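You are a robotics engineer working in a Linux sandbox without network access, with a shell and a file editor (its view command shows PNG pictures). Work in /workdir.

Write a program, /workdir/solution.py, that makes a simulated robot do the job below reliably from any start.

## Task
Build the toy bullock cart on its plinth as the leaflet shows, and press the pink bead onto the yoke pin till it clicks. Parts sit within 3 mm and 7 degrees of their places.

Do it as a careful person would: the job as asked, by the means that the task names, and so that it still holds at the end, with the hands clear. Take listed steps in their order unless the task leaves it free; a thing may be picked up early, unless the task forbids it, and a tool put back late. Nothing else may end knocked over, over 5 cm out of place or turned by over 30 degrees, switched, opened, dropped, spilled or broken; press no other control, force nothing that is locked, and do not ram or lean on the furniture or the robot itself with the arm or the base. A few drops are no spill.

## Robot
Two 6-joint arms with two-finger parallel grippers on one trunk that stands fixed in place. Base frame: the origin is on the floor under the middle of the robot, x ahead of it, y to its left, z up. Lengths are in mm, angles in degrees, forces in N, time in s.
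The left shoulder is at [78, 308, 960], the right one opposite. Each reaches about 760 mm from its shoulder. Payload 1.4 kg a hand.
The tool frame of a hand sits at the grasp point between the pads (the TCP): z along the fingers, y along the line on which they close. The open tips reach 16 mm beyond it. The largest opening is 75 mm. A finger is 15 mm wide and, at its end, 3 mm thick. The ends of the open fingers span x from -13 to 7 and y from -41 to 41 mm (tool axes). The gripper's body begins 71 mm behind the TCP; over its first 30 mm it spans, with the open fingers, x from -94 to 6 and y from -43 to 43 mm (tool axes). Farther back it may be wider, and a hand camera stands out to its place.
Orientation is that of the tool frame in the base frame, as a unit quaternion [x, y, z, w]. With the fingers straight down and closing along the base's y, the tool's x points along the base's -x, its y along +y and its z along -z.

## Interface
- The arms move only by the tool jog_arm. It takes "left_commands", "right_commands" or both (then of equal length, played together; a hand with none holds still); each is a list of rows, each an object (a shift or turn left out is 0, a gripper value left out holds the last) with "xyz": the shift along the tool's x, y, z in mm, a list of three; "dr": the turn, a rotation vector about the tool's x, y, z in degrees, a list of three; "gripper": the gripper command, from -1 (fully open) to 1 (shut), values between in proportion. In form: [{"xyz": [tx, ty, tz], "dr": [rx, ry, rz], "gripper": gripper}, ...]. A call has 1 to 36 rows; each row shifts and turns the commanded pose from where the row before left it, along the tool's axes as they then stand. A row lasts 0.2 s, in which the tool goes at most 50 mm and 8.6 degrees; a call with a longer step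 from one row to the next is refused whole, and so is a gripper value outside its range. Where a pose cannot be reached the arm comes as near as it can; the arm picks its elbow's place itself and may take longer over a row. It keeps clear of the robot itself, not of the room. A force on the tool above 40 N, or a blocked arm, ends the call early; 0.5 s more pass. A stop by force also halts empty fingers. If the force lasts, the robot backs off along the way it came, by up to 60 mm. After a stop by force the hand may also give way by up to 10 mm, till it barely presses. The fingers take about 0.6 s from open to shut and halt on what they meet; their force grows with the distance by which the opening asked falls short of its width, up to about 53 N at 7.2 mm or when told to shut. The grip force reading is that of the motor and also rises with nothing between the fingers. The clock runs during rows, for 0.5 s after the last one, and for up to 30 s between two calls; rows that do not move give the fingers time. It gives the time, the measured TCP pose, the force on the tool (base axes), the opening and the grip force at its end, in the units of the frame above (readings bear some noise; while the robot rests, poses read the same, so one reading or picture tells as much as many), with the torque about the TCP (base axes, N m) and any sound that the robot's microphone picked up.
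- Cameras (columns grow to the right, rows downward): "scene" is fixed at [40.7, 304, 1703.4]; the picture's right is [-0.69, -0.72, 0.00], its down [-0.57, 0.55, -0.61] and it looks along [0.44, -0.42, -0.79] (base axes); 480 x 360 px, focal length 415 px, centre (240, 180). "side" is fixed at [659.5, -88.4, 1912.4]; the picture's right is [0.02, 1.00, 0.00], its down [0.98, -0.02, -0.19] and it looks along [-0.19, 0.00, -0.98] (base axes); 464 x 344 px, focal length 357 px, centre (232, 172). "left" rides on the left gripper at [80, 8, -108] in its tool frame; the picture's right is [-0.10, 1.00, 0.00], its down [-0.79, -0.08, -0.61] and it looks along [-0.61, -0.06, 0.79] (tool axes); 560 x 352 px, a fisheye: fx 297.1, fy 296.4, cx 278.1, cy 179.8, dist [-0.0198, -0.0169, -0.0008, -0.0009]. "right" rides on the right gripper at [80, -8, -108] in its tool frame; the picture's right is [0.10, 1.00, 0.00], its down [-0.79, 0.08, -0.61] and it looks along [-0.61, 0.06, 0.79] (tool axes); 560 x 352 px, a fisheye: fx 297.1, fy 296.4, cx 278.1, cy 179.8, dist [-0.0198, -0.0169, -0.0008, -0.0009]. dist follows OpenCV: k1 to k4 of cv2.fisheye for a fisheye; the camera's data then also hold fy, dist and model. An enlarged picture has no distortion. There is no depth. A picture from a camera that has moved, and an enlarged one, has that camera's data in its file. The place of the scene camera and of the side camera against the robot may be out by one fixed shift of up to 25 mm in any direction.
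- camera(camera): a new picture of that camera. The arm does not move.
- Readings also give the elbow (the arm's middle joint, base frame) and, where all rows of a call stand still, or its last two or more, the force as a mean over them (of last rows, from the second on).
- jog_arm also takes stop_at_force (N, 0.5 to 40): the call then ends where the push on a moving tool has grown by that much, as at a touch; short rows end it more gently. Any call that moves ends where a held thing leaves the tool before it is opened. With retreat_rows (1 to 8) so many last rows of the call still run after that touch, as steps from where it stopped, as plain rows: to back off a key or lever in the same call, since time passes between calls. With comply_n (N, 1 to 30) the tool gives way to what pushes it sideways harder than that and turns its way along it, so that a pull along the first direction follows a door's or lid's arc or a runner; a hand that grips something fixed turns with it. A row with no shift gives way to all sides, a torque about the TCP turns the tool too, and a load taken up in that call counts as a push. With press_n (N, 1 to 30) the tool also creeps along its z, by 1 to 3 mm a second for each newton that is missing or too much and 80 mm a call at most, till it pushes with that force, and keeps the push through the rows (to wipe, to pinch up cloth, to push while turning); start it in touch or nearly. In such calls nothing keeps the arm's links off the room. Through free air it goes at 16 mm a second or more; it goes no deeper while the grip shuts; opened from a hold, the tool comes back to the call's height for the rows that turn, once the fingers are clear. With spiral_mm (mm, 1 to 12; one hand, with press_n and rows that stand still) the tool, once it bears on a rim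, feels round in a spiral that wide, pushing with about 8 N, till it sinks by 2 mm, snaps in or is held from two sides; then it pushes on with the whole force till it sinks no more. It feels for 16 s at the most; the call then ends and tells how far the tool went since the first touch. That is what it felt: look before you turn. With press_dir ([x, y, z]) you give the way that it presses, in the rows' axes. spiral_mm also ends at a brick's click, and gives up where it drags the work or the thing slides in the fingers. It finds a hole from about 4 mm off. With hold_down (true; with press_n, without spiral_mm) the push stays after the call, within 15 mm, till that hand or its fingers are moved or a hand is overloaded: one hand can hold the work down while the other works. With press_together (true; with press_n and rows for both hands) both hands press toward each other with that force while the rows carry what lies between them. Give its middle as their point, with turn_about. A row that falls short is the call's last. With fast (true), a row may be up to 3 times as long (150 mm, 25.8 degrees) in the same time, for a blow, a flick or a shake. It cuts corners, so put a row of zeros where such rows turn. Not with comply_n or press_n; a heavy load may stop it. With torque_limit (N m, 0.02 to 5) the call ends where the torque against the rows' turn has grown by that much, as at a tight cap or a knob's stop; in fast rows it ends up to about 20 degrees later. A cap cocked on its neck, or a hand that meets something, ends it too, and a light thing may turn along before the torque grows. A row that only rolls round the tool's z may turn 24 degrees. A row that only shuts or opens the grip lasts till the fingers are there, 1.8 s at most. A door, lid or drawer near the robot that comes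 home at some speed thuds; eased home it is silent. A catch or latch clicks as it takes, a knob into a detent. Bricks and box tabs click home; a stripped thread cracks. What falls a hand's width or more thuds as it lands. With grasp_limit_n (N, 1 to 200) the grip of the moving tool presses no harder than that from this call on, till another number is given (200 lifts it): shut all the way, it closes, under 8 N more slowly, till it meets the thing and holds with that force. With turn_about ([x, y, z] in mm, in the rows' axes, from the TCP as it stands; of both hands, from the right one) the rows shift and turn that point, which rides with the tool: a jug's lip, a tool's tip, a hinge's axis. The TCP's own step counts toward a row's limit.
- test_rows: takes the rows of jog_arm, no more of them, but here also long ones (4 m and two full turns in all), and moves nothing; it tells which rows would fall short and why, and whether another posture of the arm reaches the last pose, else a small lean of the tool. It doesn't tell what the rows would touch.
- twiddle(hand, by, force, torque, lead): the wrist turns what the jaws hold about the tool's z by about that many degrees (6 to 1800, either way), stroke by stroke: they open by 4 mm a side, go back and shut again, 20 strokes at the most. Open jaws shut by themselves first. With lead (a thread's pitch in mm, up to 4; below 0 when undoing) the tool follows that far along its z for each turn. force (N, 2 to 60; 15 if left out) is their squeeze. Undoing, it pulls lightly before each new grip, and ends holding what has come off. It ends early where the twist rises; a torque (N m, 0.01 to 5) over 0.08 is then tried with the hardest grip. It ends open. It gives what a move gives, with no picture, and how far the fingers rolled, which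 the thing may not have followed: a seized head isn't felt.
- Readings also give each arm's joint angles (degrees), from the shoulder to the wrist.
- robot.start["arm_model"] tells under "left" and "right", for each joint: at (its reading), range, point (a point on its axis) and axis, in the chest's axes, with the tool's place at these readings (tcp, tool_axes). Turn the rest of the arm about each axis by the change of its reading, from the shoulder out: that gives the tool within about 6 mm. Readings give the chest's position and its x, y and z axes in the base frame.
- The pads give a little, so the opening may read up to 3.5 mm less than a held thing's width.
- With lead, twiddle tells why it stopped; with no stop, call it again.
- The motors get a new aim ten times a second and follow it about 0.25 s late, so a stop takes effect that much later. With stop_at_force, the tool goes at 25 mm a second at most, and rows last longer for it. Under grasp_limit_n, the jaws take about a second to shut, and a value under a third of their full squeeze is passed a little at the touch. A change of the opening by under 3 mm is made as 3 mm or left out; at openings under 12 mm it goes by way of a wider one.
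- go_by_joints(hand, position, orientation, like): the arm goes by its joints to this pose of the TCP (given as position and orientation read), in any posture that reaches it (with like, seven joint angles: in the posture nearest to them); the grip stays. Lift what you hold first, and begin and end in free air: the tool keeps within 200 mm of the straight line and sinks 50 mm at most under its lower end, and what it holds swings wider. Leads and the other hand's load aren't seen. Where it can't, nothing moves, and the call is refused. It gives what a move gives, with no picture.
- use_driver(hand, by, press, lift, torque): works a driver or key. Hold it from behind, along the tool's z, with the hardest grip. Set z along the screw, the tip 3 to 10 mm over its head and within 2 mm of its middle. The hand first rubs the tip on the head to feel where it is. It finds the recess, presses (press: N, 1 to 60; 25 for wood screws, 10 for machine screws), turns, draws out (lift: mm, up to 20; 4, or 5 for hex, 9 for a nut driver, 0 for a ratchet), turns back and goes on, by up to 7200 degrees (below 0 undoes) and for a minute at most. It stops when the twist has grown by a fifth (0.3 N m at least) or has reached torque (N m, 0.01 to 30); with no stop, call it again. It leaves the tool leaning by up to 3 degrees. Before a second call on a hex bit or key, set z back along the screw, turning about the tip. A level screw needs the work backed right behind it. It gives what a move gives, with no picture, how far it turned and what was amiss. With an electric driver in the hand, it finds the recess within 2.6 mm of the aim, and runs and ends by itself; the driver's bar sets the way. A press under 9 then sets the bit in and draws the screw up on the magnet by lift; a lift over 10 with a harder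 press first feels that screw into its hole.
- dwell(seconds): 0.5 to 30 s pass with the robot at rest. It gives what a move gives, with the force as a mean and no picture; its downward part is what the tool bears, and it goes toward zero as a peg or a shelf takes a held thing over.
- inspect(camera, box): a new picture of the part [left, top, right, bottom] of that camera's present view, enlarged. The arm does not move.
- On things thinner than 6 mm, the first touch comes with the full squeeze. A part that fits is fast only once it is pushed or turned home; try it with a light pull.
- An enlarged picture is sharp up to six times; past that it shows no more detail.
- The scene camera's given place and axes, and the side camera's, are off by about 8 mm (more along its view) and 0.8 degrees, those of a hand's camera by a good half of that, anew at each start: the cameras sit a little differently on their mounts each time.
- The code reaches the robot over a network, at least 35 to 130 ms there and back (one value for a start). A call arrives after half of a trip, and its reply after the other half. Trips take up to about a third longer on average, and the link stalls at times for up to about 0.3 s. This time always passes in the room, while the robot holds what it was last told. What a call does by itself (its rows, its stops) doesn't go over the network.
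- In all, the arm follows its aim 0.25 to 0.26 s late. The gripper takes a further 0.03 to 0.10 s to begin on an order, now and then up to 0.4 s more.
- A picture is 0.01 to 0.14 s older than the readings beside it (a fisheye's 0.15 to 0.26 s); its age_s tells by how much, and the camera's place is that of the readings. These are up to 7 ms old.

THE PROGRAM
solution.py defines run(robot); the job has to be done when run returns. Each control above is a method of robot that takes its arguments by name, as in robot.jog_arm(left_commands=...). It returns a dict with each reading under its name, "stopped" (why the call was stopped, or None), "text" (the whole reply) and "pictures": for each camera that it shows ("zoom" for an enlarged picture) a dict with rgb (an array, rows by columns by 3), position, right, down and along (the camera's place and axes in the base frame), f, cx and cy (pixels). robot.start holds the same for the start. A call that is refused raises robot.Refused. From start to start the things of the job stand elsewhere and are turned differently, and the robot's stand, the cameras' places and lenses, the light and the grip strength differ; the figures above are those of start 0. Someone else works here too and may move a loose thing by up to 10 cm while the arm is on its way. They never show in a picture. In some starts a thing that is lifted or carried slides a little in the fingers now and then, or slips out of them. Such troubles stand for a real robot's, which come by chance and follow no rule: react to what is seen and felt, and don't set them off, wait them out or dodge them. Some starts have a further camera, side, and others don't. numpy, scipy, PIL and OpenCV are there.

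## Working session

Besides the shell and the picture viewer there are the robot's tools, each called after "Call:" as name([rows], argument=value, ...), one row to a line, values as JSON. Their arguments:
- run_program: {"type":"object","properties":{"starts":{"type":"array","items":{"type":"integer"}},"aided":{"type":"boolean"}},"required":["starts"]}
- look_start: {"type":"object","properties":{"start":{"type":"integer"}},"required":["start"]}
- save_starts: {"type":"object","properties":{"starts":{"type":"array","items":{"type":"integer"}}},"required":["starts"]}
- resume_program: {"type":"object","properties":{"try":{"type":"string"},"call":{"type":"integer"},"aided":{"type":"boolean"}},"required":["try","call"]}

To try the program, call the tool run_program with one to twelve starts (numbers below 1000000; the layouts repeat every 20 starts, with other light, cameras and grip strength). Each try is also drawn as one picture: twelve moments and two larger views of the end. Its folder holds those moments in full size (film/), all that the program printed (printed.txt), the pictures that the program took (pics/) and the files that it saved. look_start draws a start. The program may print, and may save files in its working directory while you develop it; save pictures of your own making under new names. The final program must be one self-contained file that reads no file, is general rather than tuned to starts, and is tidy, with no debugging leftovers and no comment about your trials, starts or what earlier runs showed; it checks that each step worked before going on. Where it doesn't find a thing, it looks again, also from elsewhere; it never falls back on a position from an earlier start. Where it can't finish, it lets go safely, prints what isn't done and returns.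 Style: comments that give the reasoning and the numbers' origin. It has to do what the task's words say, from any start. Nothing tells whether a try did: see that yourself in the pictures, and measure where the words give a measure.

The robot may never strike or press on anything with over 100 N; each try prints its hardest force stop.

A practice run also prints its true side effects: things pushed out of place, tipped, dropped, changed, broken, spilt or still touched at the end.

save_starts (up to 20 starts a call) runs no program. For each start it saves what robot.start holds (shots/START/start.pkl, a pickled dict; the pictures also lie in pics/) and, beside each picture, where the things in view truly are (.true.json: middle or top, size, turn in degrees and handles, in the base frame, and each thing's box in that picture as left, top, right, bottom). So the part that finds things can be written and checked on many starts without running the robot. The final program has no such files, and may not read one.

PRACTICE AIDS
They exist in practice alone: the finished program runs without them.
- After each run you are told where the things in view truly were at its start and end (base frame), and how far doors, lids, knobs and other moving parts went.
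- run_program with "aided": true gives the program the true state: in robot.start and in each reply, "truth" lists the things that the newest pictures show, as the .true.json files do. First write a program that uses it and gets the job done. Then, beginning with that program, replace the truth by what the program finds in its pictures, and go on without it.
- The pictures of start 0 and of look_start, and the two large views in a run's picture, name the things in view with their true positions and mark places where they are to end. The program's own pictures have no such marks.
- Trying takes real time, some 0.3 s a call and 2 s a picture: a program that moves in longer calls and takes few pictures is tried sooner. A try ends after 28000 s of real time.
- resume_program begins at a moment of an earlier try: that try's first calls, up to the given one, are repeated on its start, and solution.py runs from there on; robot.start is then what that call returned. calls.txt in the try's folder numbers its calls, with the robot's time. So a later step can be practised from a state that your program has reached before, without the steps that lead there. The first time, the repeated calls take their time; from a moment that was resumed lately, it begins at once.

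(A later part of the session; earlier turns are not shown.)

```bash
cd /workdir && cat src/d_search.py src/e_world.py
```

```text
# ---------------------------------------------------------------- finding a thing whose place is unknown

class Odds:
    """For each pixel and paint: the log odds that it shows this paint and not what is known to be there."""

    CELL = 4        # the known things are drawn with one ray for so many pixels each way

    def __init__(self, picture, known):
        self.picture, self.eye = picture, picture.camera.pose()[:3, 3]
        colours = opponent(picture.rgb)
        # Each paint may be seen in plain light, in shadow or in glare.
        self.chances = np.dstack([self.chance(colours, paint, 0, 1) + 0.4 * self.chance(colours, paint, -0.6, 0.9)
                                  + 0.1 * self.chance(colours, paint, 0.45, 0.55) for paint in range(len(PAINTS))])
        count = -(-picture.size // self.CELL)
        cells = np.stack(np.meshgrid(*[np.arange(n) for n in count]), -1).reshape(-1, 2)
        self.rays = picture.rays((cells + 0.5) * self.CELL - 0.5).reshape(*count[::-1], 3)
        self.depth, self.paint = np.full(count[::-1], 1e5), np.zeros(count[::-1], int)
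        self.add(known)

    @staticmethod
    def chance(colours, paint, lighter, strength):
        usual, (light, hue) = PAINT_COLOUR[paint], 0.8 * PAINT_TABLE[paint, 3:]
        # Glare and shade change how strong a hue is far more than which hue it is.
        way, across = (unit(usual[1:]), 0.04 + 0.2 * hue) if np.linalg.norm(usual[1:]) > 0.1 else (X[:2], hue)
        axes = np.array([[1 / light, 0, 0], [0, *way / hue], [0, -way[1] / across, way[0] / across]], np.float32)
        miss = (colours - np.float32([usual[0] + lighter, *strength * usual[1:]])) @ axes.T
        return 1 / np.float32(light * hue * across) / (1 + dot(miss, miss) / 7) ** 5

    def add(self, things):
        """Takes in more known things."""
        for thing in things:
            reach = np.arcsin(min(1, thing.shape.reach / np.linalg.norm(thing.middle() - self.eye)))
            cells = np.nonzero(angle_between(self.rays, thing.middle() - self.eye) < (reach if reach < 1.5 else np.pi))
            depth, _, paint, _ = Stage([(thing.shape, thing.pose())], self.eye).cast(self.rays[cells])
            self.paint[cells] = np.where(depth < self.depth[cells], paint, self.paint[cells])
            self.depth[cells] = np.minimum(depth, self.depth[cells])
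        shares = np.eye(len(PAINTS), dtype=np.float32)[self.paint]
        shares = np.minimum(1, 4 * cv2.GaussianBlur(shares, (0, 0), 0.8))
        shares = cv2.resize(shares, None, fx=self.CELL, fy=self.CELL)[:self.picture.size[1], :self.picture.size[0]]
        # Anything may show in the room around and on the printed leaflet, so a match counts for little there.
        dull = np.where(np.isin(list(PAINTS), ('blue', 'pink', 'red', 'orange')), 0.3, 1).astype(np.float32)
        most = 3 - 2.8 * np.maximum(dull * shares[..., [PAINT_NUMBER['unknown']]], shares[..., [PAINT_NUMBER['paper']]])
        shares += 0.3 * np.isin(list(PAINTS), ('unknown', 'table'))
        self.odds = np.clip(np.log(self.chances / (shares * self.chances).max(-1, keepdims=True)), -1.5, most)
        self.blurred = {}

    def maps(self, blur):
        blur = 2.0 ** np.round(np.log2(max(blur, 0.5)))
        if blur not in self.blurred:
            self.blurred[blur] = cv2.blur(self.odds, (2 * int(1.3 * blur) + 1,) * 2)
        return self.blurred[blur]

    def seeds(self, shape, allowed, count):
        """Points on the rays through the likeliest patches of the shape's paints."""
        height = TABLE_TOP + 4 + np.ptp(shape.points, axis=0).min() / 2
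        points = self.eye + self.rays * (height - self.eye[2]) / np.minimum(self.rays[..., 2:], -0.05)
        usable = allowed(points)
        if not usable.any():
            return []
        shares = np.bincount(np.concatenate([shape.face(way)[1] for way in (100, 150, 190)]), minlength=len(PAINTS)) / 300
        odds = cv2.resize(self.odds[..., shares > 0.08].max(-1), points.shape[1::-1], interpolation=cv2.INTER_AREA)
        scale = self.picture.focal / np.median(self.picture.project(points[usable])[1]) / self.CELL
        odds = np.where(usable, cv2.GaussianBlur(odds, (0, 0), max(0.5, 0.22 * shape.reach * scale)), -9)
        seeds = []
        while len(seeds) < count and odds.max() > 0.05:
            seeds.append(points[np.unravel_index(np.argmax(odds), odds.shape)])
            odds[np.linalg.norm(points - seeds[-1], axis=-1) < 0.8 * shape.reach + 6] = -9
        return seeds

    def score(self, shape, poses, blur):
        """The odds summed over the area (mm²) that the shape would cover in each pose; blur is in mm."""
        toward = carry(inverse(poses), self.eye[None])[:, 0] - shape.middle
        ways, which = np.unique(np.argmax(toward @ SPREAD_OUT.T, 1), return_inverse=True)
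        points, paints, areas = (np.array(part)[which] for part in zip(*map(shape.face, ways)))
        points = carry(poses, points)
        pixels, depths = self.picture.project(points)
        inside = self.picture.holds(pixels)
        column, row = np.moveaxis(np.where(inside[..., None], pixels + 0.5, 0).astype(int), -1, 0)
        shows = inside & (np.linalg.norm(points - self.eye, axis=-1) < self.depth[row // self.CELL, column // self.CELL] + 8)
        return areas * np.mean(shows * self.maps(blur * self.picture.focal / np.mean(depths))[row, column, paints], 1)

    def best_poses(self, shape, turns, seed, settle, count):
        """The best few distinct poses near a seed, among those turns and small changes of them, with their scores."""
        def placed(turns, middles):
            return settle(shift(middles) @ turns @ shift(-shape.middle))

        step, random = 0.16 * shape.reach + 0.8, np.random.default_rng(0)
        grid = np.array([(x, y, 0) for x in range(-3, 4) for y in range(-3, 4) if x * x + y * y < 11]) * step
        # Standing and lying poses differ in height; each is moved along the line of sight to the seed.
        heights = carry(placed(turns, seed), shape.middle[None])[:, 0, 2:]
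        middles = self.eye + (seed - self.eye) * (heights - self.eye[2]) / (seed[2] - self.eye[2])
        poses = placed(turns[:, None], middles[:, None] + grid)
        scores = self.score(shape, poses.reshape(-1, 4, 4), step / 2).reshape(len(turns), -1)
        poses = poses[np.arange(len(turns)), scores.argmax(1)][np.argsort(-scores.max(1))[:16]]
        for size in (0.6, 0.4, 0.25, 0.15):
            changes = random.normal(size=(len(poses), 24, 3)) * size * (np.arange(24) > 0)[:, None]
            tried = placed(turn(Z, 14 * DEG * changes[..., 2]) @ frame(poses[:, None, :3, :3]),
                           carry(poses, shape.middle[None]) + step * changes * (1, 1, 0))
            scores = self.score(shape, tried.reshape(-1, 4, 4), step * size / 2).reshape(len(poses), -1)
            poses = tried[np.arange(len(poses)), scores.argmax(1)]
        best = []
        for score, pose in sorted(zip(scores.max(1), poses), key=lambda one: -one[0]):
            if len(best) < count and all(np.linalg.norm(carry(pose, shape.extremes) - carry(other, shape.extremes), axis=1).mean()
                                         > 0.3 * shape.reach for _, other in best):
                best.append((score, pose))
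        return best


# ---------------------------------------------------------------- the things of the job

class Kind:
    """A shape with the ways in which it comes to rest, each as its own direction that then points up (it may be put
    down in the first few, the steady ones), its number of equal positions about z, and where it can be pinched."""

    ROUND = 24

    def __init__(self, shape, rests, steady=1, folds=1, pinches=(), yaws=np.arange(0, 360, 15), flips=(0,)):
        self.shape, self.pinches, self.grasps, self.round = shape, pinches, None, folds == self.ROUND
        self.copies = np.vstack([turn(Z, np.arange(folds) * 2 * np.pi / folds) @ turn(X, flip * DEG) for flip in flips])
        rests = [inverse(along(up)) if abs(unit(up)[2]) < 1 else turn(X, np.arccos(up[2])) for up in rests]
        turns = [turn(Z, DEG * yaws[:1 if self.round and abs(rest[2, 2]) > 0.999 else None]) @ rest for rest in rests]
        self.turns, self.steady_turns = np.vstack(turns), np.vstack([some[::2] for some in turns[:steady]])


def lying(degrees):
    """The upward direction of a turned part that lies with its top end raised by that angle."""
    return np.cos(degrees * DEG), 0, np.sin(degrees * DEG)


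def pinches_round(axis, point, across, cost=0.0):
    """Pinches (point, line of closing, cost) all round a turned stretch."""
    return [(point, turn(axis, angle * DEG)[:3, :3] @ across, cost) for angle in range(0, 180, 15)]


def bar_pinches(places, height):
    """A bar is best held by two faces; if the arm can't reach so, two opposite edges will do."""
    return [((x, 0, height / 2), (0, np.cos(angle * DEG), np.sin(angle * DEG)), cost + extra) for x, cost in places
            for angle, extra in ((0, 0), (90, 0), (20, 5), (-20, 5), (32, 5), (-32, 5))]


def make_kinds():
    askew, bar, endless = np.arange(-18, 19, 6), [Z, Y, -Y, -Z], Kind.ROUND

    def turned(shape, rests, steady, *heights):
        return Kind(shape, rests, steady, endless, [((0, 0, z), Y, cost) for z, cost in heights])

    return {
        'leaflet': Kind(leaflet_shape(), [Z], yaws=askew),
        'left tray': Kind(left_tray_shape(), [Z], yaws=askew),
        'right tray': Kind(right_tray_shape(), [Z], yaws=askew),
        'plinth': Kind(plinth_shape(), [Z], 1, 1, pinches_round(Z, (BED_X + PEG_X, 0, 61), Y), np.arange(0, 360, 10)),
        'bullock': Kind(bullock_shape(), [Z, Y, -Y, (-0.79, 0, 0.62)], 3, 1,
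                        [pinch for x in (-12, -3, 8) for pinch in pinches_round(X, (x, 0, BACK), Y)]),
        'bed': Kind(bed_shape(), [(-0.09, 0, 1), Z, -Z], 1, 1, [((x, 0, DECK / 2), Y, 0) for x in (-20, 20)]
                    + [pinch for y in (-46, 46) for pinch in pinches_round(Y, (0, y, AXLE_Z), X, 3)]),
        'wheel': Kind(wheel_shape(), [lying(80), lying(-80), X], 2, endless, [((37, 0, 0), Z, 0)], flips=(0, 180)),
        'linchpin': turned(linchpin_shape(), [lying(0), Z, -Z, lying(22)], 1, (9, 0)),
        'driver': turned(driver_shape(), [lying(0), Z, -Z], 1, (57.5, 0.3), (31, 0), (9, 0.5)),
        'churn': turned(churn_shape(), [lying(-8), Z, -Z, lying(28)], 1, (42.5, 0), (14.5, 0.3)),
        'red stake': turned(stake_shape('red'), [lying(0), Z], 1, (34, 0), (22, 0.2)),
        'yellow stake': turned(stake_shape('yellow'), [lying(0), Z], 1, (34, 0), (22, 0.2)),
        'rail': Kind(rail_shape(), bar, 3, 2, bar_pinches([(0, 0), (14, 0.5)], 8)),
        'yoke': Kind(yoke_shape(), bar, 3, 2, bar_pinches([(17, 0), (22, 0.5)], 6.7)),
        'bead': turned(bead_shape(), [lying(0), Z], 2, (9.5, 0)),
    }


class Thing(Node):
    def __init__(self, world, name):
        self.kind = world.kinds[name]
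        super().__init__(world, name, self.kind.shape)
        self.homes = []         # (tray, pose on it): where such a part is kept
        self.seats = []         # (base, pose on it): where it belongs
        self.checked = True     # false while its pose is only a guess from afar

    def jolt(self, size):
        """Allows for a push: what lies loose slides and turns; what is held or fitted may tilt, too."""
        if self.parent is None:
            level = 0.03 if self.shape.reach > 140 else 0.4
            self.loosen(size * np.array([level, level, 1]) * 150 / (60 + self.shape.reach), size * np.array([2.5, 2.5, level]))
        else:
            self.loosen(2.5 * size, 1.2 * size)


class World(Belief):
    """All things on the table, and how they are found in pictures."""

    def __init__(self):
        super().__init__()
        self.kinds, self.hands = make_kinds(), []
        self.table = Node(self, 'table')
        self.leaflet, self.left_tray, self.right_tray, self.plinth = (
            Thing(self, name) for name in ('leaflet', 'left tray', 'right tray', 'plinth'))

        left, right, across = self.left_tray, self.right_tray, turn(Z, -90 * DEG)
        self.parts = []
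        for name, tray, pose in (
                [('bed', left, shift(BED_AT) @ across)]
                + [('wheel', left, shift(place) @ along(X)) for place in WHEELS_AT]
                + [('red stake' if 0 < k < 5 else 'yellow stake', right, shift(place)) for k, place in enumerate(STAKES_AT)]
                + [('rail', right, shift(place) @ across) for place in RAILS_AT] + [('yoke', right, shift(YOKE_AT) @ across)]):
            self.parts.append(Thing(self, name))
            self.parts[-1].homes = [(tray, pose)]
        self.bed, self.racked, self.plinth_place = self.parts[0], list(self.parts), np.eye(4)
        for name, tray, holes in (('bullock', None, []), ('bullock', None, []), ('driver', right, RIGHT_HOLES),
                                  ('churn', right, RIGHT_HOLES), ('bead', None, []), ('linchpin', left, LEFT_HOLES),
                                  ('linchpin', left, LEFT_HOLES)):
            self.parts.append(Thing(self, name))
            self.parts[-1].homes = [(tray, shift(*hole, 0)) for hole in holes]

    def named(self, name):
        return [part for part in self.parts if part.name == name]

    def forget(self, thing):
        self.scenery = [other for other in self.scenery if not other.rides_on(thing)]

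    def ground(self, points):
        """The height of what lies under the points: table, tray, plinth or bed."""
        height = np.full(points.shape[:-1], float(TABLE_TOP))
        for slab, half, top in ((self.left_tray, TRAY_HALF, 0), (self.right_tray, TRAY_HALF, 0), (self.plinth, PLINTH_HALF, SLAB),
                                (self.bed, DECK_HALF, DECK)):
            if slab in self.scenery and (slab is not self.bed or slab.parent is not None):
                height[np.all(abs(carry(inverse(slab.pose()), points)[..., :2]) < half, -1)] = slab.pose()[2, 3] + top
        return height

    def settle(self, shape, poses):
        """The poses, raised or lowered till the shape just touches the ground."""
        points = carry(poses, shape.extremes)
        ground = TABLE_TOP if shape.reach > 140 else self.ground(points)
        return shift((ground - points[..., 2]).max(-1)[..., None] * Z) @ poses

    def on_table(self, points, margin=0):
        """Whether the points lie over the table, at least that far from its edges."""
        low, high = self.table.shape.points.min(0) + margin, self.table.shape.points.max(0) - margin
        points = carry(inverse(self.table.pose()), points)
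        return np.all(((points > low) & (points < high))[..., :2], -1)

    def see_table(self, pictures):
        """Takes the rectangle round all large blue patches before the robot for the table; its near edge sets the direction."""
        points = []
        for picture in pictures:
            hue = opponent(picture.reduced(2).rgb)[..., 1:]
            blue = cv2.morphologyEx(np.uint8(np.all((hue < (-0.05, -0.07)) & (hue > -0.5), -1)), cv2.MORPH_OPEN, np.ones((5, 5)))
            _, labels, sizes, _ = cv2.connectedComponentsWithStats(blue)
            for label in np.flatnonzero(sizes[1:, 4] > 0.02 * blue.size):
                patch = picture.level_points(2 * np.argwhere(labels == label + 1)[:, ::-1] + 0.5, TABLE_TOP)
                if np.mean(np.all(abs(patch[:, :2] - (600, 0)) < (250, 500), 1)) > 0.1:
                    points.append(patch)
        points = np.vstack(points)
        points = points[(abs(points[:, 0] - 550) < 350) & (abs(points[:, 1]) < 900)]
        poses = shift(0, -50, TABLE_TOP) @ turn(Z, np.arange(-10, 10, 0.5) * DEG)
        points = carry(inverse(poses), points[ConvexHull(points[:, :2]).vertices])
        best = np.argmax(points[..., 0].min(1))
        (near, right, _), left = points[best].min(0), points[best, :, 1].max()
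        self.table.shape = Shape([box('table', (near, near + 900), (right, left), (-1, 0))], 50, 100)
        self.place(self.table, None, poses[best], 0, 0)

    def place(self, thing, parent, local, degrees, mm):
        """Enters a thing as found there; a tray comes with what is racked on it."""
        thing.put(parent, local, degrees, mm)
        self.forget(thing)
        self.scenery.append(thing)
        for part in self.racked:
            if part.homes[0][0] is thing and part.parent is None and part not in self.scenery:
                self.place(part, *part.homes[0], 1.5, np.array([1.2, 1.2, 0.4]))

    def try_out(self, thing, odds, parent, local):
        """Enters a thing at a guessed pose and fits it to the picture. Returns the share of its edges found."""
        picture, large = odds.picture, thing.shape.reach > 140
        if parent is not None:
            self.place(thing, parent, local, 2, np.array([0.5, 0.5, 0.3]))
        elif large:
            self.place(thing, None, local, np.array([0.1, 0.1, 8]), np.array([40, 40, 0.1]))
        else:
            # Near the edge of a tray it may well lean on that edge.
            uneven = np.ptp(self.ground(thing.shape.reach * SPREAD_OUT + carry(local, thing.shape.middle))) > 0
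            self.place(thing, None, local, np.array([14, 14, 20] if uneven else [4, 4, 20]), np.array([25, 25, 5 if uneven else 1.2]))
        group = [other for other in self.scenery if other.rides_on(thing)]
        pixels = thing.shape.reach * picture.focal / picture.project(thing.middle())[1]
        moved = np.zeros(len(self.spread))
        for size in [size for size in (4, 2) if pixels > 25 * size]:
            moved = self.fit(picture.reduced(size), group, self.spread, moved, [(4, 3, 2.5, 2), (2.5, 2, 1.5)], 150)[0]
        _, self.spread, edges = self.fit(picture, group, self.spread, moved, [(3, 2.5, 2), (2, 1.5, 1.2)], 250)
        return sum(e.support * e.worth.sum() for e in edges) / (sum(e.worth.sum() for e in edges) + 2)

    def find(self, thing, all_odds, allowed, believed=()):
        """Seeks a thing in these pictures, at the allowed points, and enters it if it is there."""
        shape, guesses = thing.shape, []
        for odds in all_odds:
            for seed in odds.seeds(shape, allowed, 2 if shape.reach > 140 else 5):
                guesses += [(score, odds, None, pose) for score, pose in odds.best_poses(
                    shape, thing.kind.turns, seed, lambda poses: self.settle(shape, poses), 3)]
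            for base, local in [*thing.homes, *thing.seats, *believed]:
                pose = local if base is None else base.pose() @ local
                if (base is None or base in self.scenery) and allowed(carry(pose, shape.middle)):
                    guesses.append((1.2 * odds.score(shape, pose[None], 1)[0], odds, base, local))
        before, best = self.remember(), (0, None)
        for score, odds, parent, local in sorted(guesses, key=lambda guess: -guess[0])[:6]:
            if score > best[0]:
                support = self.try_out(thing, odds, parent, local)
                merit = odds.score(shape, thing.pose()[None], 0.5)[0] * support ** 3
                DEBUG.append((thing.name, score, support, merit, thing.middle()))
                if support > self.FAIR and merit > max(best[0], 0.06 * np.median([shape.face(way)[2] for way in (50, 100, 150)])):
                    best = merit, self.remember()
                self.restore(before)
        if best[0] > 0:
            self.restore(best[1])
            for odds in all_odds:
                odds.add([other for other in self.scenery if other.rides_on(thing)])
        return best[0] > 0


DEBUG = []
```

```bash
cd /workdir && cat src/f_arm.py
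```

```text
# ---------------------------------------------------------------- the arms
# Joints: heading, shoulder, elbow, wrist pitch, wrist yaw, roll. The lengths are those of the robot's arm model.

UPPER_ARM, FOREARM, WRIST, TOOL = (0, 0, 264), (-60, 0, 245), (0, 0, 74), (44, 0, 166.3)
JOINT_AXES, LINKS = (Z, Y, Y, Y, -X, Z), ((20, 0, 0), UPPER_ARM, FOREARM, WRIST, (0, 0, 0), TOOL)
# The stops, less a margin. With the elbow straighter than this the hand sways for seconds, unseen by the readings.
LOWEST, HIGHEST = np.array([-120, -60, 36, -85, -80, -115]) * DEG, np.array([120, 110, 165, 85, 80, 115]) * DEG
# Friction makes a joint stop this far short of its command after a sudden step, and after a steady move (measured).
BAND, LAG = np.array([[0.26, 1.2, 0.8, 0.7, 0.6, 0.5], [0.27, 1.2, 0.95, 1.1, 0.62, 0.55]]) * DEG
SCATTER = np.array([0.3, 0.25, 0.2, 0.18, 0.12, 0.1]) * DEG         # of a small turn; the first joint also has play
TICK = 0.1 * DEG        # joints are read in such steps
OPEN = 75


def link_poses(side, joints):
    """The frames at the shoulder, elbow, wrist pitch, wrist centre (twice) and TCP."""
    pose, poses = shift(60, 300 * side, 960), []
    for axis, link, angle in zip(JOINT_AXES, LINKS, np.moveaxis(joints, -1, 0)):
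        pose = pose @ turn(axis, angle) @ shift(link)
        poses.append(pose)
    return poses


def joints_for(side, poses):
    """The joint angles that give these TCP poses, with the elbow up; NaN beyond the arm's reach."""
    x, y, z = np.moveaxis(poses[..., :3, :3], (-1, -2), (0, 1))
    wrist = TOOL[0] * -x + TOOL[2] * -z + np.moveaxis(poses[..., :3, 3] - (60, 300 * side, 960), -1, 0)
    heading = np.arctan2(wrist[1], wrist[0])
    cos, sin = np.cos(heading), np.sin(heading)
    pitch = np.arctan2(cos * z[0] + sin * z[1], z[2]) % (2 * np.pi)
    yaw = np.arcsin(np.clip(cos * z[1] - sin * z[0], -1, 1))
    roll = np.arctan2(cos * x[1] - sin * x[0], cos * y[1] - sin * y[0])
    out = np.hypot(wrist[0], wrist[1]) - LINKS[0][0] - WRIST[2] * np.sin(pitch)
    up, upper, fore = wrist[2] - WRIST[2] * np.cos(pitch), UPPER_ARM[2], np.linalg.norm(FOREARM)
    bend = (out ** 2 + up ** 2 - upper ** 2 - fore ** 2) / (2 * upper * fore)
    bend = np.arccos(np.where(abs(bend) < 1, bend, np.nan))
    shoulder = np.arctan2(out, up) - np.arctan2(fore * np.sin(bend), upper + fore * np.cos(bend))
    elbow = bend - np.arctan2(FOREARM[0], FOREARM[2])
    return np.stack([heading, shoulder, elbow, pitch - shoulder - elbow, yaw, roll], -1)


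def strain(joints):
    """The cost of a posture: 0 well within the joints' ranges, rising toward their ends, infinite beyond."""
    room = np.minimum(joints - LOWEST, HIGHEST - joints) / DEG
    cost = np.sum(np.clip(1 - room / (10, 10, 22, 12, 20, 14), 0, 1) ** 2, -1)
    return np.where(np.all(room > 0, -1), 4 * cost, np.inf)


def camera_pose(data):
    axes = np.c_[data['right'], data['down'], data['along']]
    return frame(Rotation.from_matrix(axes).as_matrix(), data['position'])


class Camera(Node):
    """A camera; its given place is off by a little that stays the same throughout."""

    def __init__(self, world, robot, name, hand=None):
        super().__init__(world, name)
        self.robot, self.hand, self.lens = robot, hand, robot.start['pictures'][name]
        self.mount = camera_pose(self.lens) if hand is None else inverse(hand.reading) @ camera_pose(self.lens)
        self.put(hand, self.mount, *((0.8, 16) if hand is None else (0.5, 3.5)))

    def zoom(self, points):
        """An enlarged picture that holds these points, as far as they are in view."""
        lens, size = self.lens, np.array(self.lens['rgb'].shape[1::-1])
        seen = carry(inverse(self.pose()), points)
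        off_axis = np.minimum(angle_between(seen, Z), 80 * DEG)[:, None]
        pixels = (lens['cx'], lens['cy']) + lens['f'] * unit(seen[:, :2]) * (off_axis if 'dist' in lens else np.tan(off_axis))
        low, high = np.clip(pixels.min(0), 0, size), np.clip(pixels.max(0), 0, size)
        half = np.maximum((high - low) / 2, size / 12)          # it is sharp up to six times
        middle = np.clip((low + high) / 2, half, size - half)
        data = self.robot.inspect(camera=self.name, box=[int(v) for v in (*middle - half, *middle + half)])['pictures']['zoom']
        return Picture(data, self)


class Hand(Node):
    """An arm. Its node is the true tool frame: the reading, turned and shifted about the TCP (in base axes) by an
    error of which one part lasts and one part wanders as the arm moves."""

    LASTING, WANDERING = np.repeat([3.5 * DEG, 6], 3), np.repeat([1.1 * DEG, 3.5], 3)
    SETTLE = 2      # rows of rest after a move; before that the hand still swings and pictures lag

    def __init__(self, world, robot, name):
        super().__init__(world, name, size=12)
        self.robot, self.side, self.held = robot, 1 if name == 'left' else -1, None
        self.errors, self.reading = np.zeros(12), None
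        world.spread[self.slots, self.slots] = np.diag(np.r_[self.LASTING, self.WANDERING] ** 2)
        self.fingers = [Node(world, 'finger', finger_shape(side), 0) for side in (1, -1)]
        palm = Node(world, 'palm', palm_shape(), 0)
        self.limbs = [Node(world, 'limb', Shape([rod('unknown', -np.array(link), (0, 0, 0), 50)], 30, 30), 0) for link in LINKS[1:4]]
        for node in self.fingers + [palm]:
            node.parent = self
        self.body = self.fingers + [palm] + self.limbs
        world.scenery += self.body
        world.hands.append(self)
        self.take_in(robot.start)
        self.camera = Camera(world, robot, name, self)
        self.aim, self.aim_known, self.band, self.lag = self.joints.copy(), np.zeros(6, bool), BAND.copy(), LAG.copy()

    def motion(self):
        motion = np.zeros((6, len(self.belief.spread)))
        motion[:, self.slots] = np.tile(adjoint(shift(self.local[:3, 3])), 2)
        return motion

    def correct(self, step):
        self.errors = self.errors + step
        self.local = self.true_pose(self.reading)

    def true_pose(self, reading, sign=1):
        """The true pose at a reading, or with sign -1 the reading at a true pose."""
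        error = sign * (self.errors[:6] + self.errors[6:])
        return frame(turn(error[:3])[:3, :3] @ reading[..., :3, :3], reading[..., :3, 3] + error[3:])

    def joints_for(self, poses):
        return joints_for(self.side, self.true_pose(poses, -1))

    def read(self, reading):
        """Takes a new reading of the pose. The wandering error is renewed over some 200 mm of travel."""
        if self.reading is not None:
            step = inverse(self.reading) @ reading
            self.wander(np.linalg.norm(step[:3, 3]) + 200 * np.linalg.norm(rotvec(step)))
        self.reading, self.local = reading, self.true_pose(reading)

    def wander(self, travel):
        keep, slots, spread = np.exp(-travel / 200), slice(self.slots.start + 6, self.slots.stop), self.belief.spread
        spread[slots] *= keep
        spread[:, slots] *= keep
        spread[slots, slots] += np.diag(self.WANDERING ** 2 * (1 - keep ** 2))
        self.errors = self.errors * np.repeat([1, keep], 6)

    def take_in(self, reply):
        """Takes the pose from the joints' readings; the reading of the pose itself has more noise."""
        heading, shoulder, _, elbow, pitch, yaw, roll = np.array(reply[self.name + '_joint angles']) * DEG
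        self.joints = np.array([-self.side * heading, shoulder, elbow, pitch, self.side * (yaw - 90 * DEG), -self.side * roll])
        self.read(link_poses(self.side, self.joints)[-1])
        self.width, self.force = reply[self.name + '_grip_width'], np.array(reply[self.name + '_ft_force'])
        for finger, side in zip(self.fingers, (1, -1)):
            finger.local = shift(0, side * self.width / 2, 0)
        for limb, pose in zip(self.limbs, link_poses(self.side, self.joints)[1:]):
            limb.local = pose

    def rows(self, aims, pace):
        """Rows that take the command through these postures, straight in the joints."""
        joints = [self.aim]
        for aim in aims:
            for count in itertools.count(1):
                poses = link_poses(self.side, np.linspace(joints[-1], aim, count + 1))[-1]
                moves = inverse(poses[:-1]) @ poses[1:]
                size = max(np.linalg.norm(moves[:, :3, 3], axis=1).max() / 48, np.linalg.norm(rotvec(moves), axis=1).max() / (8.4 * DEG))
                if size < pace:
                    break
            joints += list(np.linspace(joints[-1], aim, count + 1)[1:])
        poses = link_poses(self.side, np.array(joints))[-1]
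        moves = inverse(poses[:-1]) @ poses[1:]
        return [{'xyz': xyz, 'dr': dr} for xyz, dr in zip(moves[:, :3, 3].tolist(), (rotvec(moves) / DEG).tolist())]

    def send(self, rows, **options):
        """Plays rows; tells why they were stopped, if they were."""
        for first in range(0, len(rows), 36):
            try:
                self.reply = self.robot.jog_arm(**{self.name + '_commands': rows[first:first + 36]}, **options)
            except self.robot.Refused as refusal:
                raise Trouble(f'a move was refused: {refusal}')
            for hand in self.belief.hands:      # an arm at rest creeps, too
                hand.take_in(self.reply)
            stopped = self.reply['stopped']
            if stopped or 'press_n' in options:       # the robot has set the command by itself
                self.aim, self.aim_known = self.joints.copy(), np.zeros(6, bool)
            if stopped and 'left the tool' in stopped and rows != [{}] * 3:
                self.send([{}] * 3)     # gives the fingers the time to show it
            for hand in self.belief.hands:
                hand.check_hold()
            if stopped:
                return stopped

    def check_hold(self):
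        """Fingers that lose a part shut all the way."""
        if self.held is not None and self.width < 1.5:
            part, self.held = self.held, None
            part.hand_over(None)
            part.local, part.checked = self.belief.settle(part.shape, part.local), False
            raise Trouble(f'the {part.name} slipped out of the {self.name} hand')

    def go(self, path, pace=1.0, opening=None, free=True):
        """Goes through these postures. Each joint's command leads by what friction takes in its direction, and by
        nothing where it is to stand; at a slow pace that lead is taken up first, so that the joints start together."""
        aims, last, far = [self.aim], self.joints, np.sum(abs(np.diff([self.joints, *path], axis=0))) > 15 * DEG
        for joints in path:
            change = joints - last
            ways = np.sign(change) * (abs(change) > TICK)
            if pace < 1 and np.any(abs(last + 0.9 * ways * self.band - aims[-1]) > 0.6 * self.band):
                aims.append(last + 0.9 * ways * self.band)
            aims.append(joints + ways * self.lag)
            last = joints
        rows = self.rows(aims[1:], pace) + [{} for _ in range(self.SETTLE if far else 1)]
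        if opening is not None:
            rows[0]['gripper'] = 1 - 2 * opening / OPEN
        self.aim = aims[-1]
        stopped = self.send(rows)
        if stopped:
            raise Trouble(f'the {self.name} arm was {stopped}')
        if free:
            self.learn_friction(self.lag, LAG, ways * (abs(change) > 3 * TICK), last - self.joints, 0.25)

    def learn_friction(self, band, usual, ways, miss, gain):
        """A joint that falls short has its command elsewhere than reckoned, or a wider band."""
        self.aim = self.aim - abs(ways) * np.where(self.aim_known, gain, 0.8) * miss
        band[:] = np.clip(band + 0.3 * gain * self.aim_known * ways * miss, 0.7 * usual, 1.6 * usual)
        self.aim_known |= ways != 0

    def nudge(self, change):
        """Turns some joints a little while friction holds the rest. From rest a joint jumps by half a degree at least,
        so smaller turns are made by a pulse of one row: the drive passes on 0.6 of that, and the joint makes 0.7 of
        what lies beyond its band."""
        start, ways, small = self.joints, np.sign(change), abs(change) < 0.65 * DEG
        change = np.where(small, change, change - 0.15 * DEG * ways)        # going too far would cost more
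        lead = np.where(small, (change / 0.7 + ways * self.band) / 0.6, change + ways * self.band)
        aims = [start + lead, start + ~small * lead, start + ~small * change]
        if np.any(abs(self.aim - start) > 0.5 * self.band):
            aims.insert(0, start)
        rows = self.rows(aims, 1)
        self.aim = aims[-1]
        self.send(rows)
        miss = start + change - self.joints + 0.5 * TICK * ways * (self.joints == start)
        self.learn_friction(self.band, BAND, ways, miss / np.where(small, 0.7, 1), np.where(small, 0.45, 0.25))

    def line(self, start, end):
        """Postures along the straight line between two true poses."""
        count = int(np.linalg.norm(end[:3, 3] - start[:3, 3]) / 30) + 1
        shares = np.arange(1, count + 1) / count
        path = self.joints_for(shift(np.outer(shares, end[:3, 3] - start[:3, 3])) @ start @ turn(rotvec(inverse(start) @ end), shares))
        # Planning keeps a margin that may be used up here.
        if not np.all((path > LOWEST - np.array([3, 3, 10, 3, 6, 3]) * DEG) & (path < HIGHEST + 3 * DEG)):
            raise Trouble(f'the {self.name} arm does not reach')
        return list(path)

    def slide(self, *poses, pace=0.6, **options):
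        """Goes to true poses in straight lines."""
        self.go(sum(map(self.line, (self.pose(), *poses), poses), []), pace, **options)

    def rates(self, points):
        """How points that ride on the tool move as each joint turns (joints, points, 3)."""
        places = carry(self.true_pose(link_poses(self.side, self.joints + 1e-4 * np.eye(7, 6))[-1]), points)
        return (places[:6] - places[6]) / 1e-4

    def leader(self, points, way):
        """The joint that moves these points most nearly along that line, and by how much for each radian."""
        rates = self.rates(points).mean(1)
        joint = np.argmax(abs(unit(rates[:5]) @ way))
        return joint, rates[joint] @ way

    def fewest_turns(self, points, miss, tolerance, way=None):
        """The change of joints that makes up for the miss of these points best, counting the scatter and the tilt that
        each joint brings. If a way is given, the joint that leads along it is free, and only the miss across it counts."""
        rates, free = self.rates(points), [] if way is None else [self.leader(points, way)[0]]
        if way is not None:
            rates, miss = (v - ((v - v.mean(-2, keepdims=True)) @ way)[..., None] * way for v in (rates, miss))
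        best = (np.inf, None)
        for count in range(4):
            for joints in itertools.combinations([joint for joint in range(6) if joint not in free], count):
                joints, change = list(joints), np.zeros(6)
                change[joints + free] = np.linalg.lstsq(rates[joints + free].reshape(-1, miss.size).T, miss.ravel(), 1e-6)[0]
                left = np.linalg.norm(miss - np.tensordot(change, rates, 1), axis=1).max()
                if count == 0 and left < tolerance:
                    return change, True
                tilt = np.linalg.norm([change[0], change[1:4].sum(), change[4], 0.4 * change[5]]) / DEG
                scatter = ((SCATTER ** 2 + (0.15 * change) ** 2) * dot(rates, rates).mean(1) + 0.02) @ (abs(change) > TICK / 2)
                cost = left ** 2 + 0.15 * (scatter + tilt ** 2)
                if count and cost < best[0]:
                    best = cost, change
        return best[1], False

    def trim(self, points, targets, tolerance, way=None, gap=0):
        """Brings points that ride on the tool to their targets, step by step and with as few joints as will do,
        while friction holds the others. With a way (outward), they stop about that gap short of the targets, where
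        one joint alone can take them on: its path is then free of scatter. Returns how far they were moved."""
        start = carry(self.pose(), points)
        for _ in range(6):
            change, done = self.fewest_turns(points, targets - carry(self.pose(), points), tolerance, way)
            if way is not None:
                joint, rate = self.leader(points, way)
                change[joint] += gap / rate
                change[joint] *= not -gap < change[joint] * rate < 0.55 * gap
                done = done and change[joint] == 0
            log('      trim', (targets - carry(self.pose(), points)).round(1).tolist(), (change / DEG).round(2), done)
            if done:
                break
            self.nudge(change * (abs(change) > 0.3 * TICK))
        return np.linalg.norm(carry(self.pose(), points) - start, axis=1).max()

    def stab(self, points, targets, way, depth):
        """Takes the points on by the leading joint alone till they are 3 mm past the targets, then straight on."""
        joint, rate = self.leader(points, way)
        entered = self.joints + np.eye(6)[joint] * (np.mean((targets - carry(self.pose(), points)) @ way) - 3) / rate
        pose = self.true_pose(link_poses(self.side, entered)[-1])
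        end = shift(np.mean(targets - carry(pose, points), 0) - depth * way) @ pose
        self.go([entered] + self.line(pose, end), 0.12, free=False)

    def grip(self, opening):
        """Opens or shuts the fingers, once the command is back at the joints so that the arm no longer pushes."""
        rows, self.aim = self.rows([self.joints], 1), self.joints.copy()
        self.send(rows + [{'gripper': 1 - 2 * opening / OPEN}, {}])

    def press(self, way, force, seconds, **options):
        """Lets the robot push along a line."""
        return self.send([{}] * int(seconds / 0.2), press_n=force, press_dir=(way @ self.pose()[:3, :3]).tolist(), **options)
```

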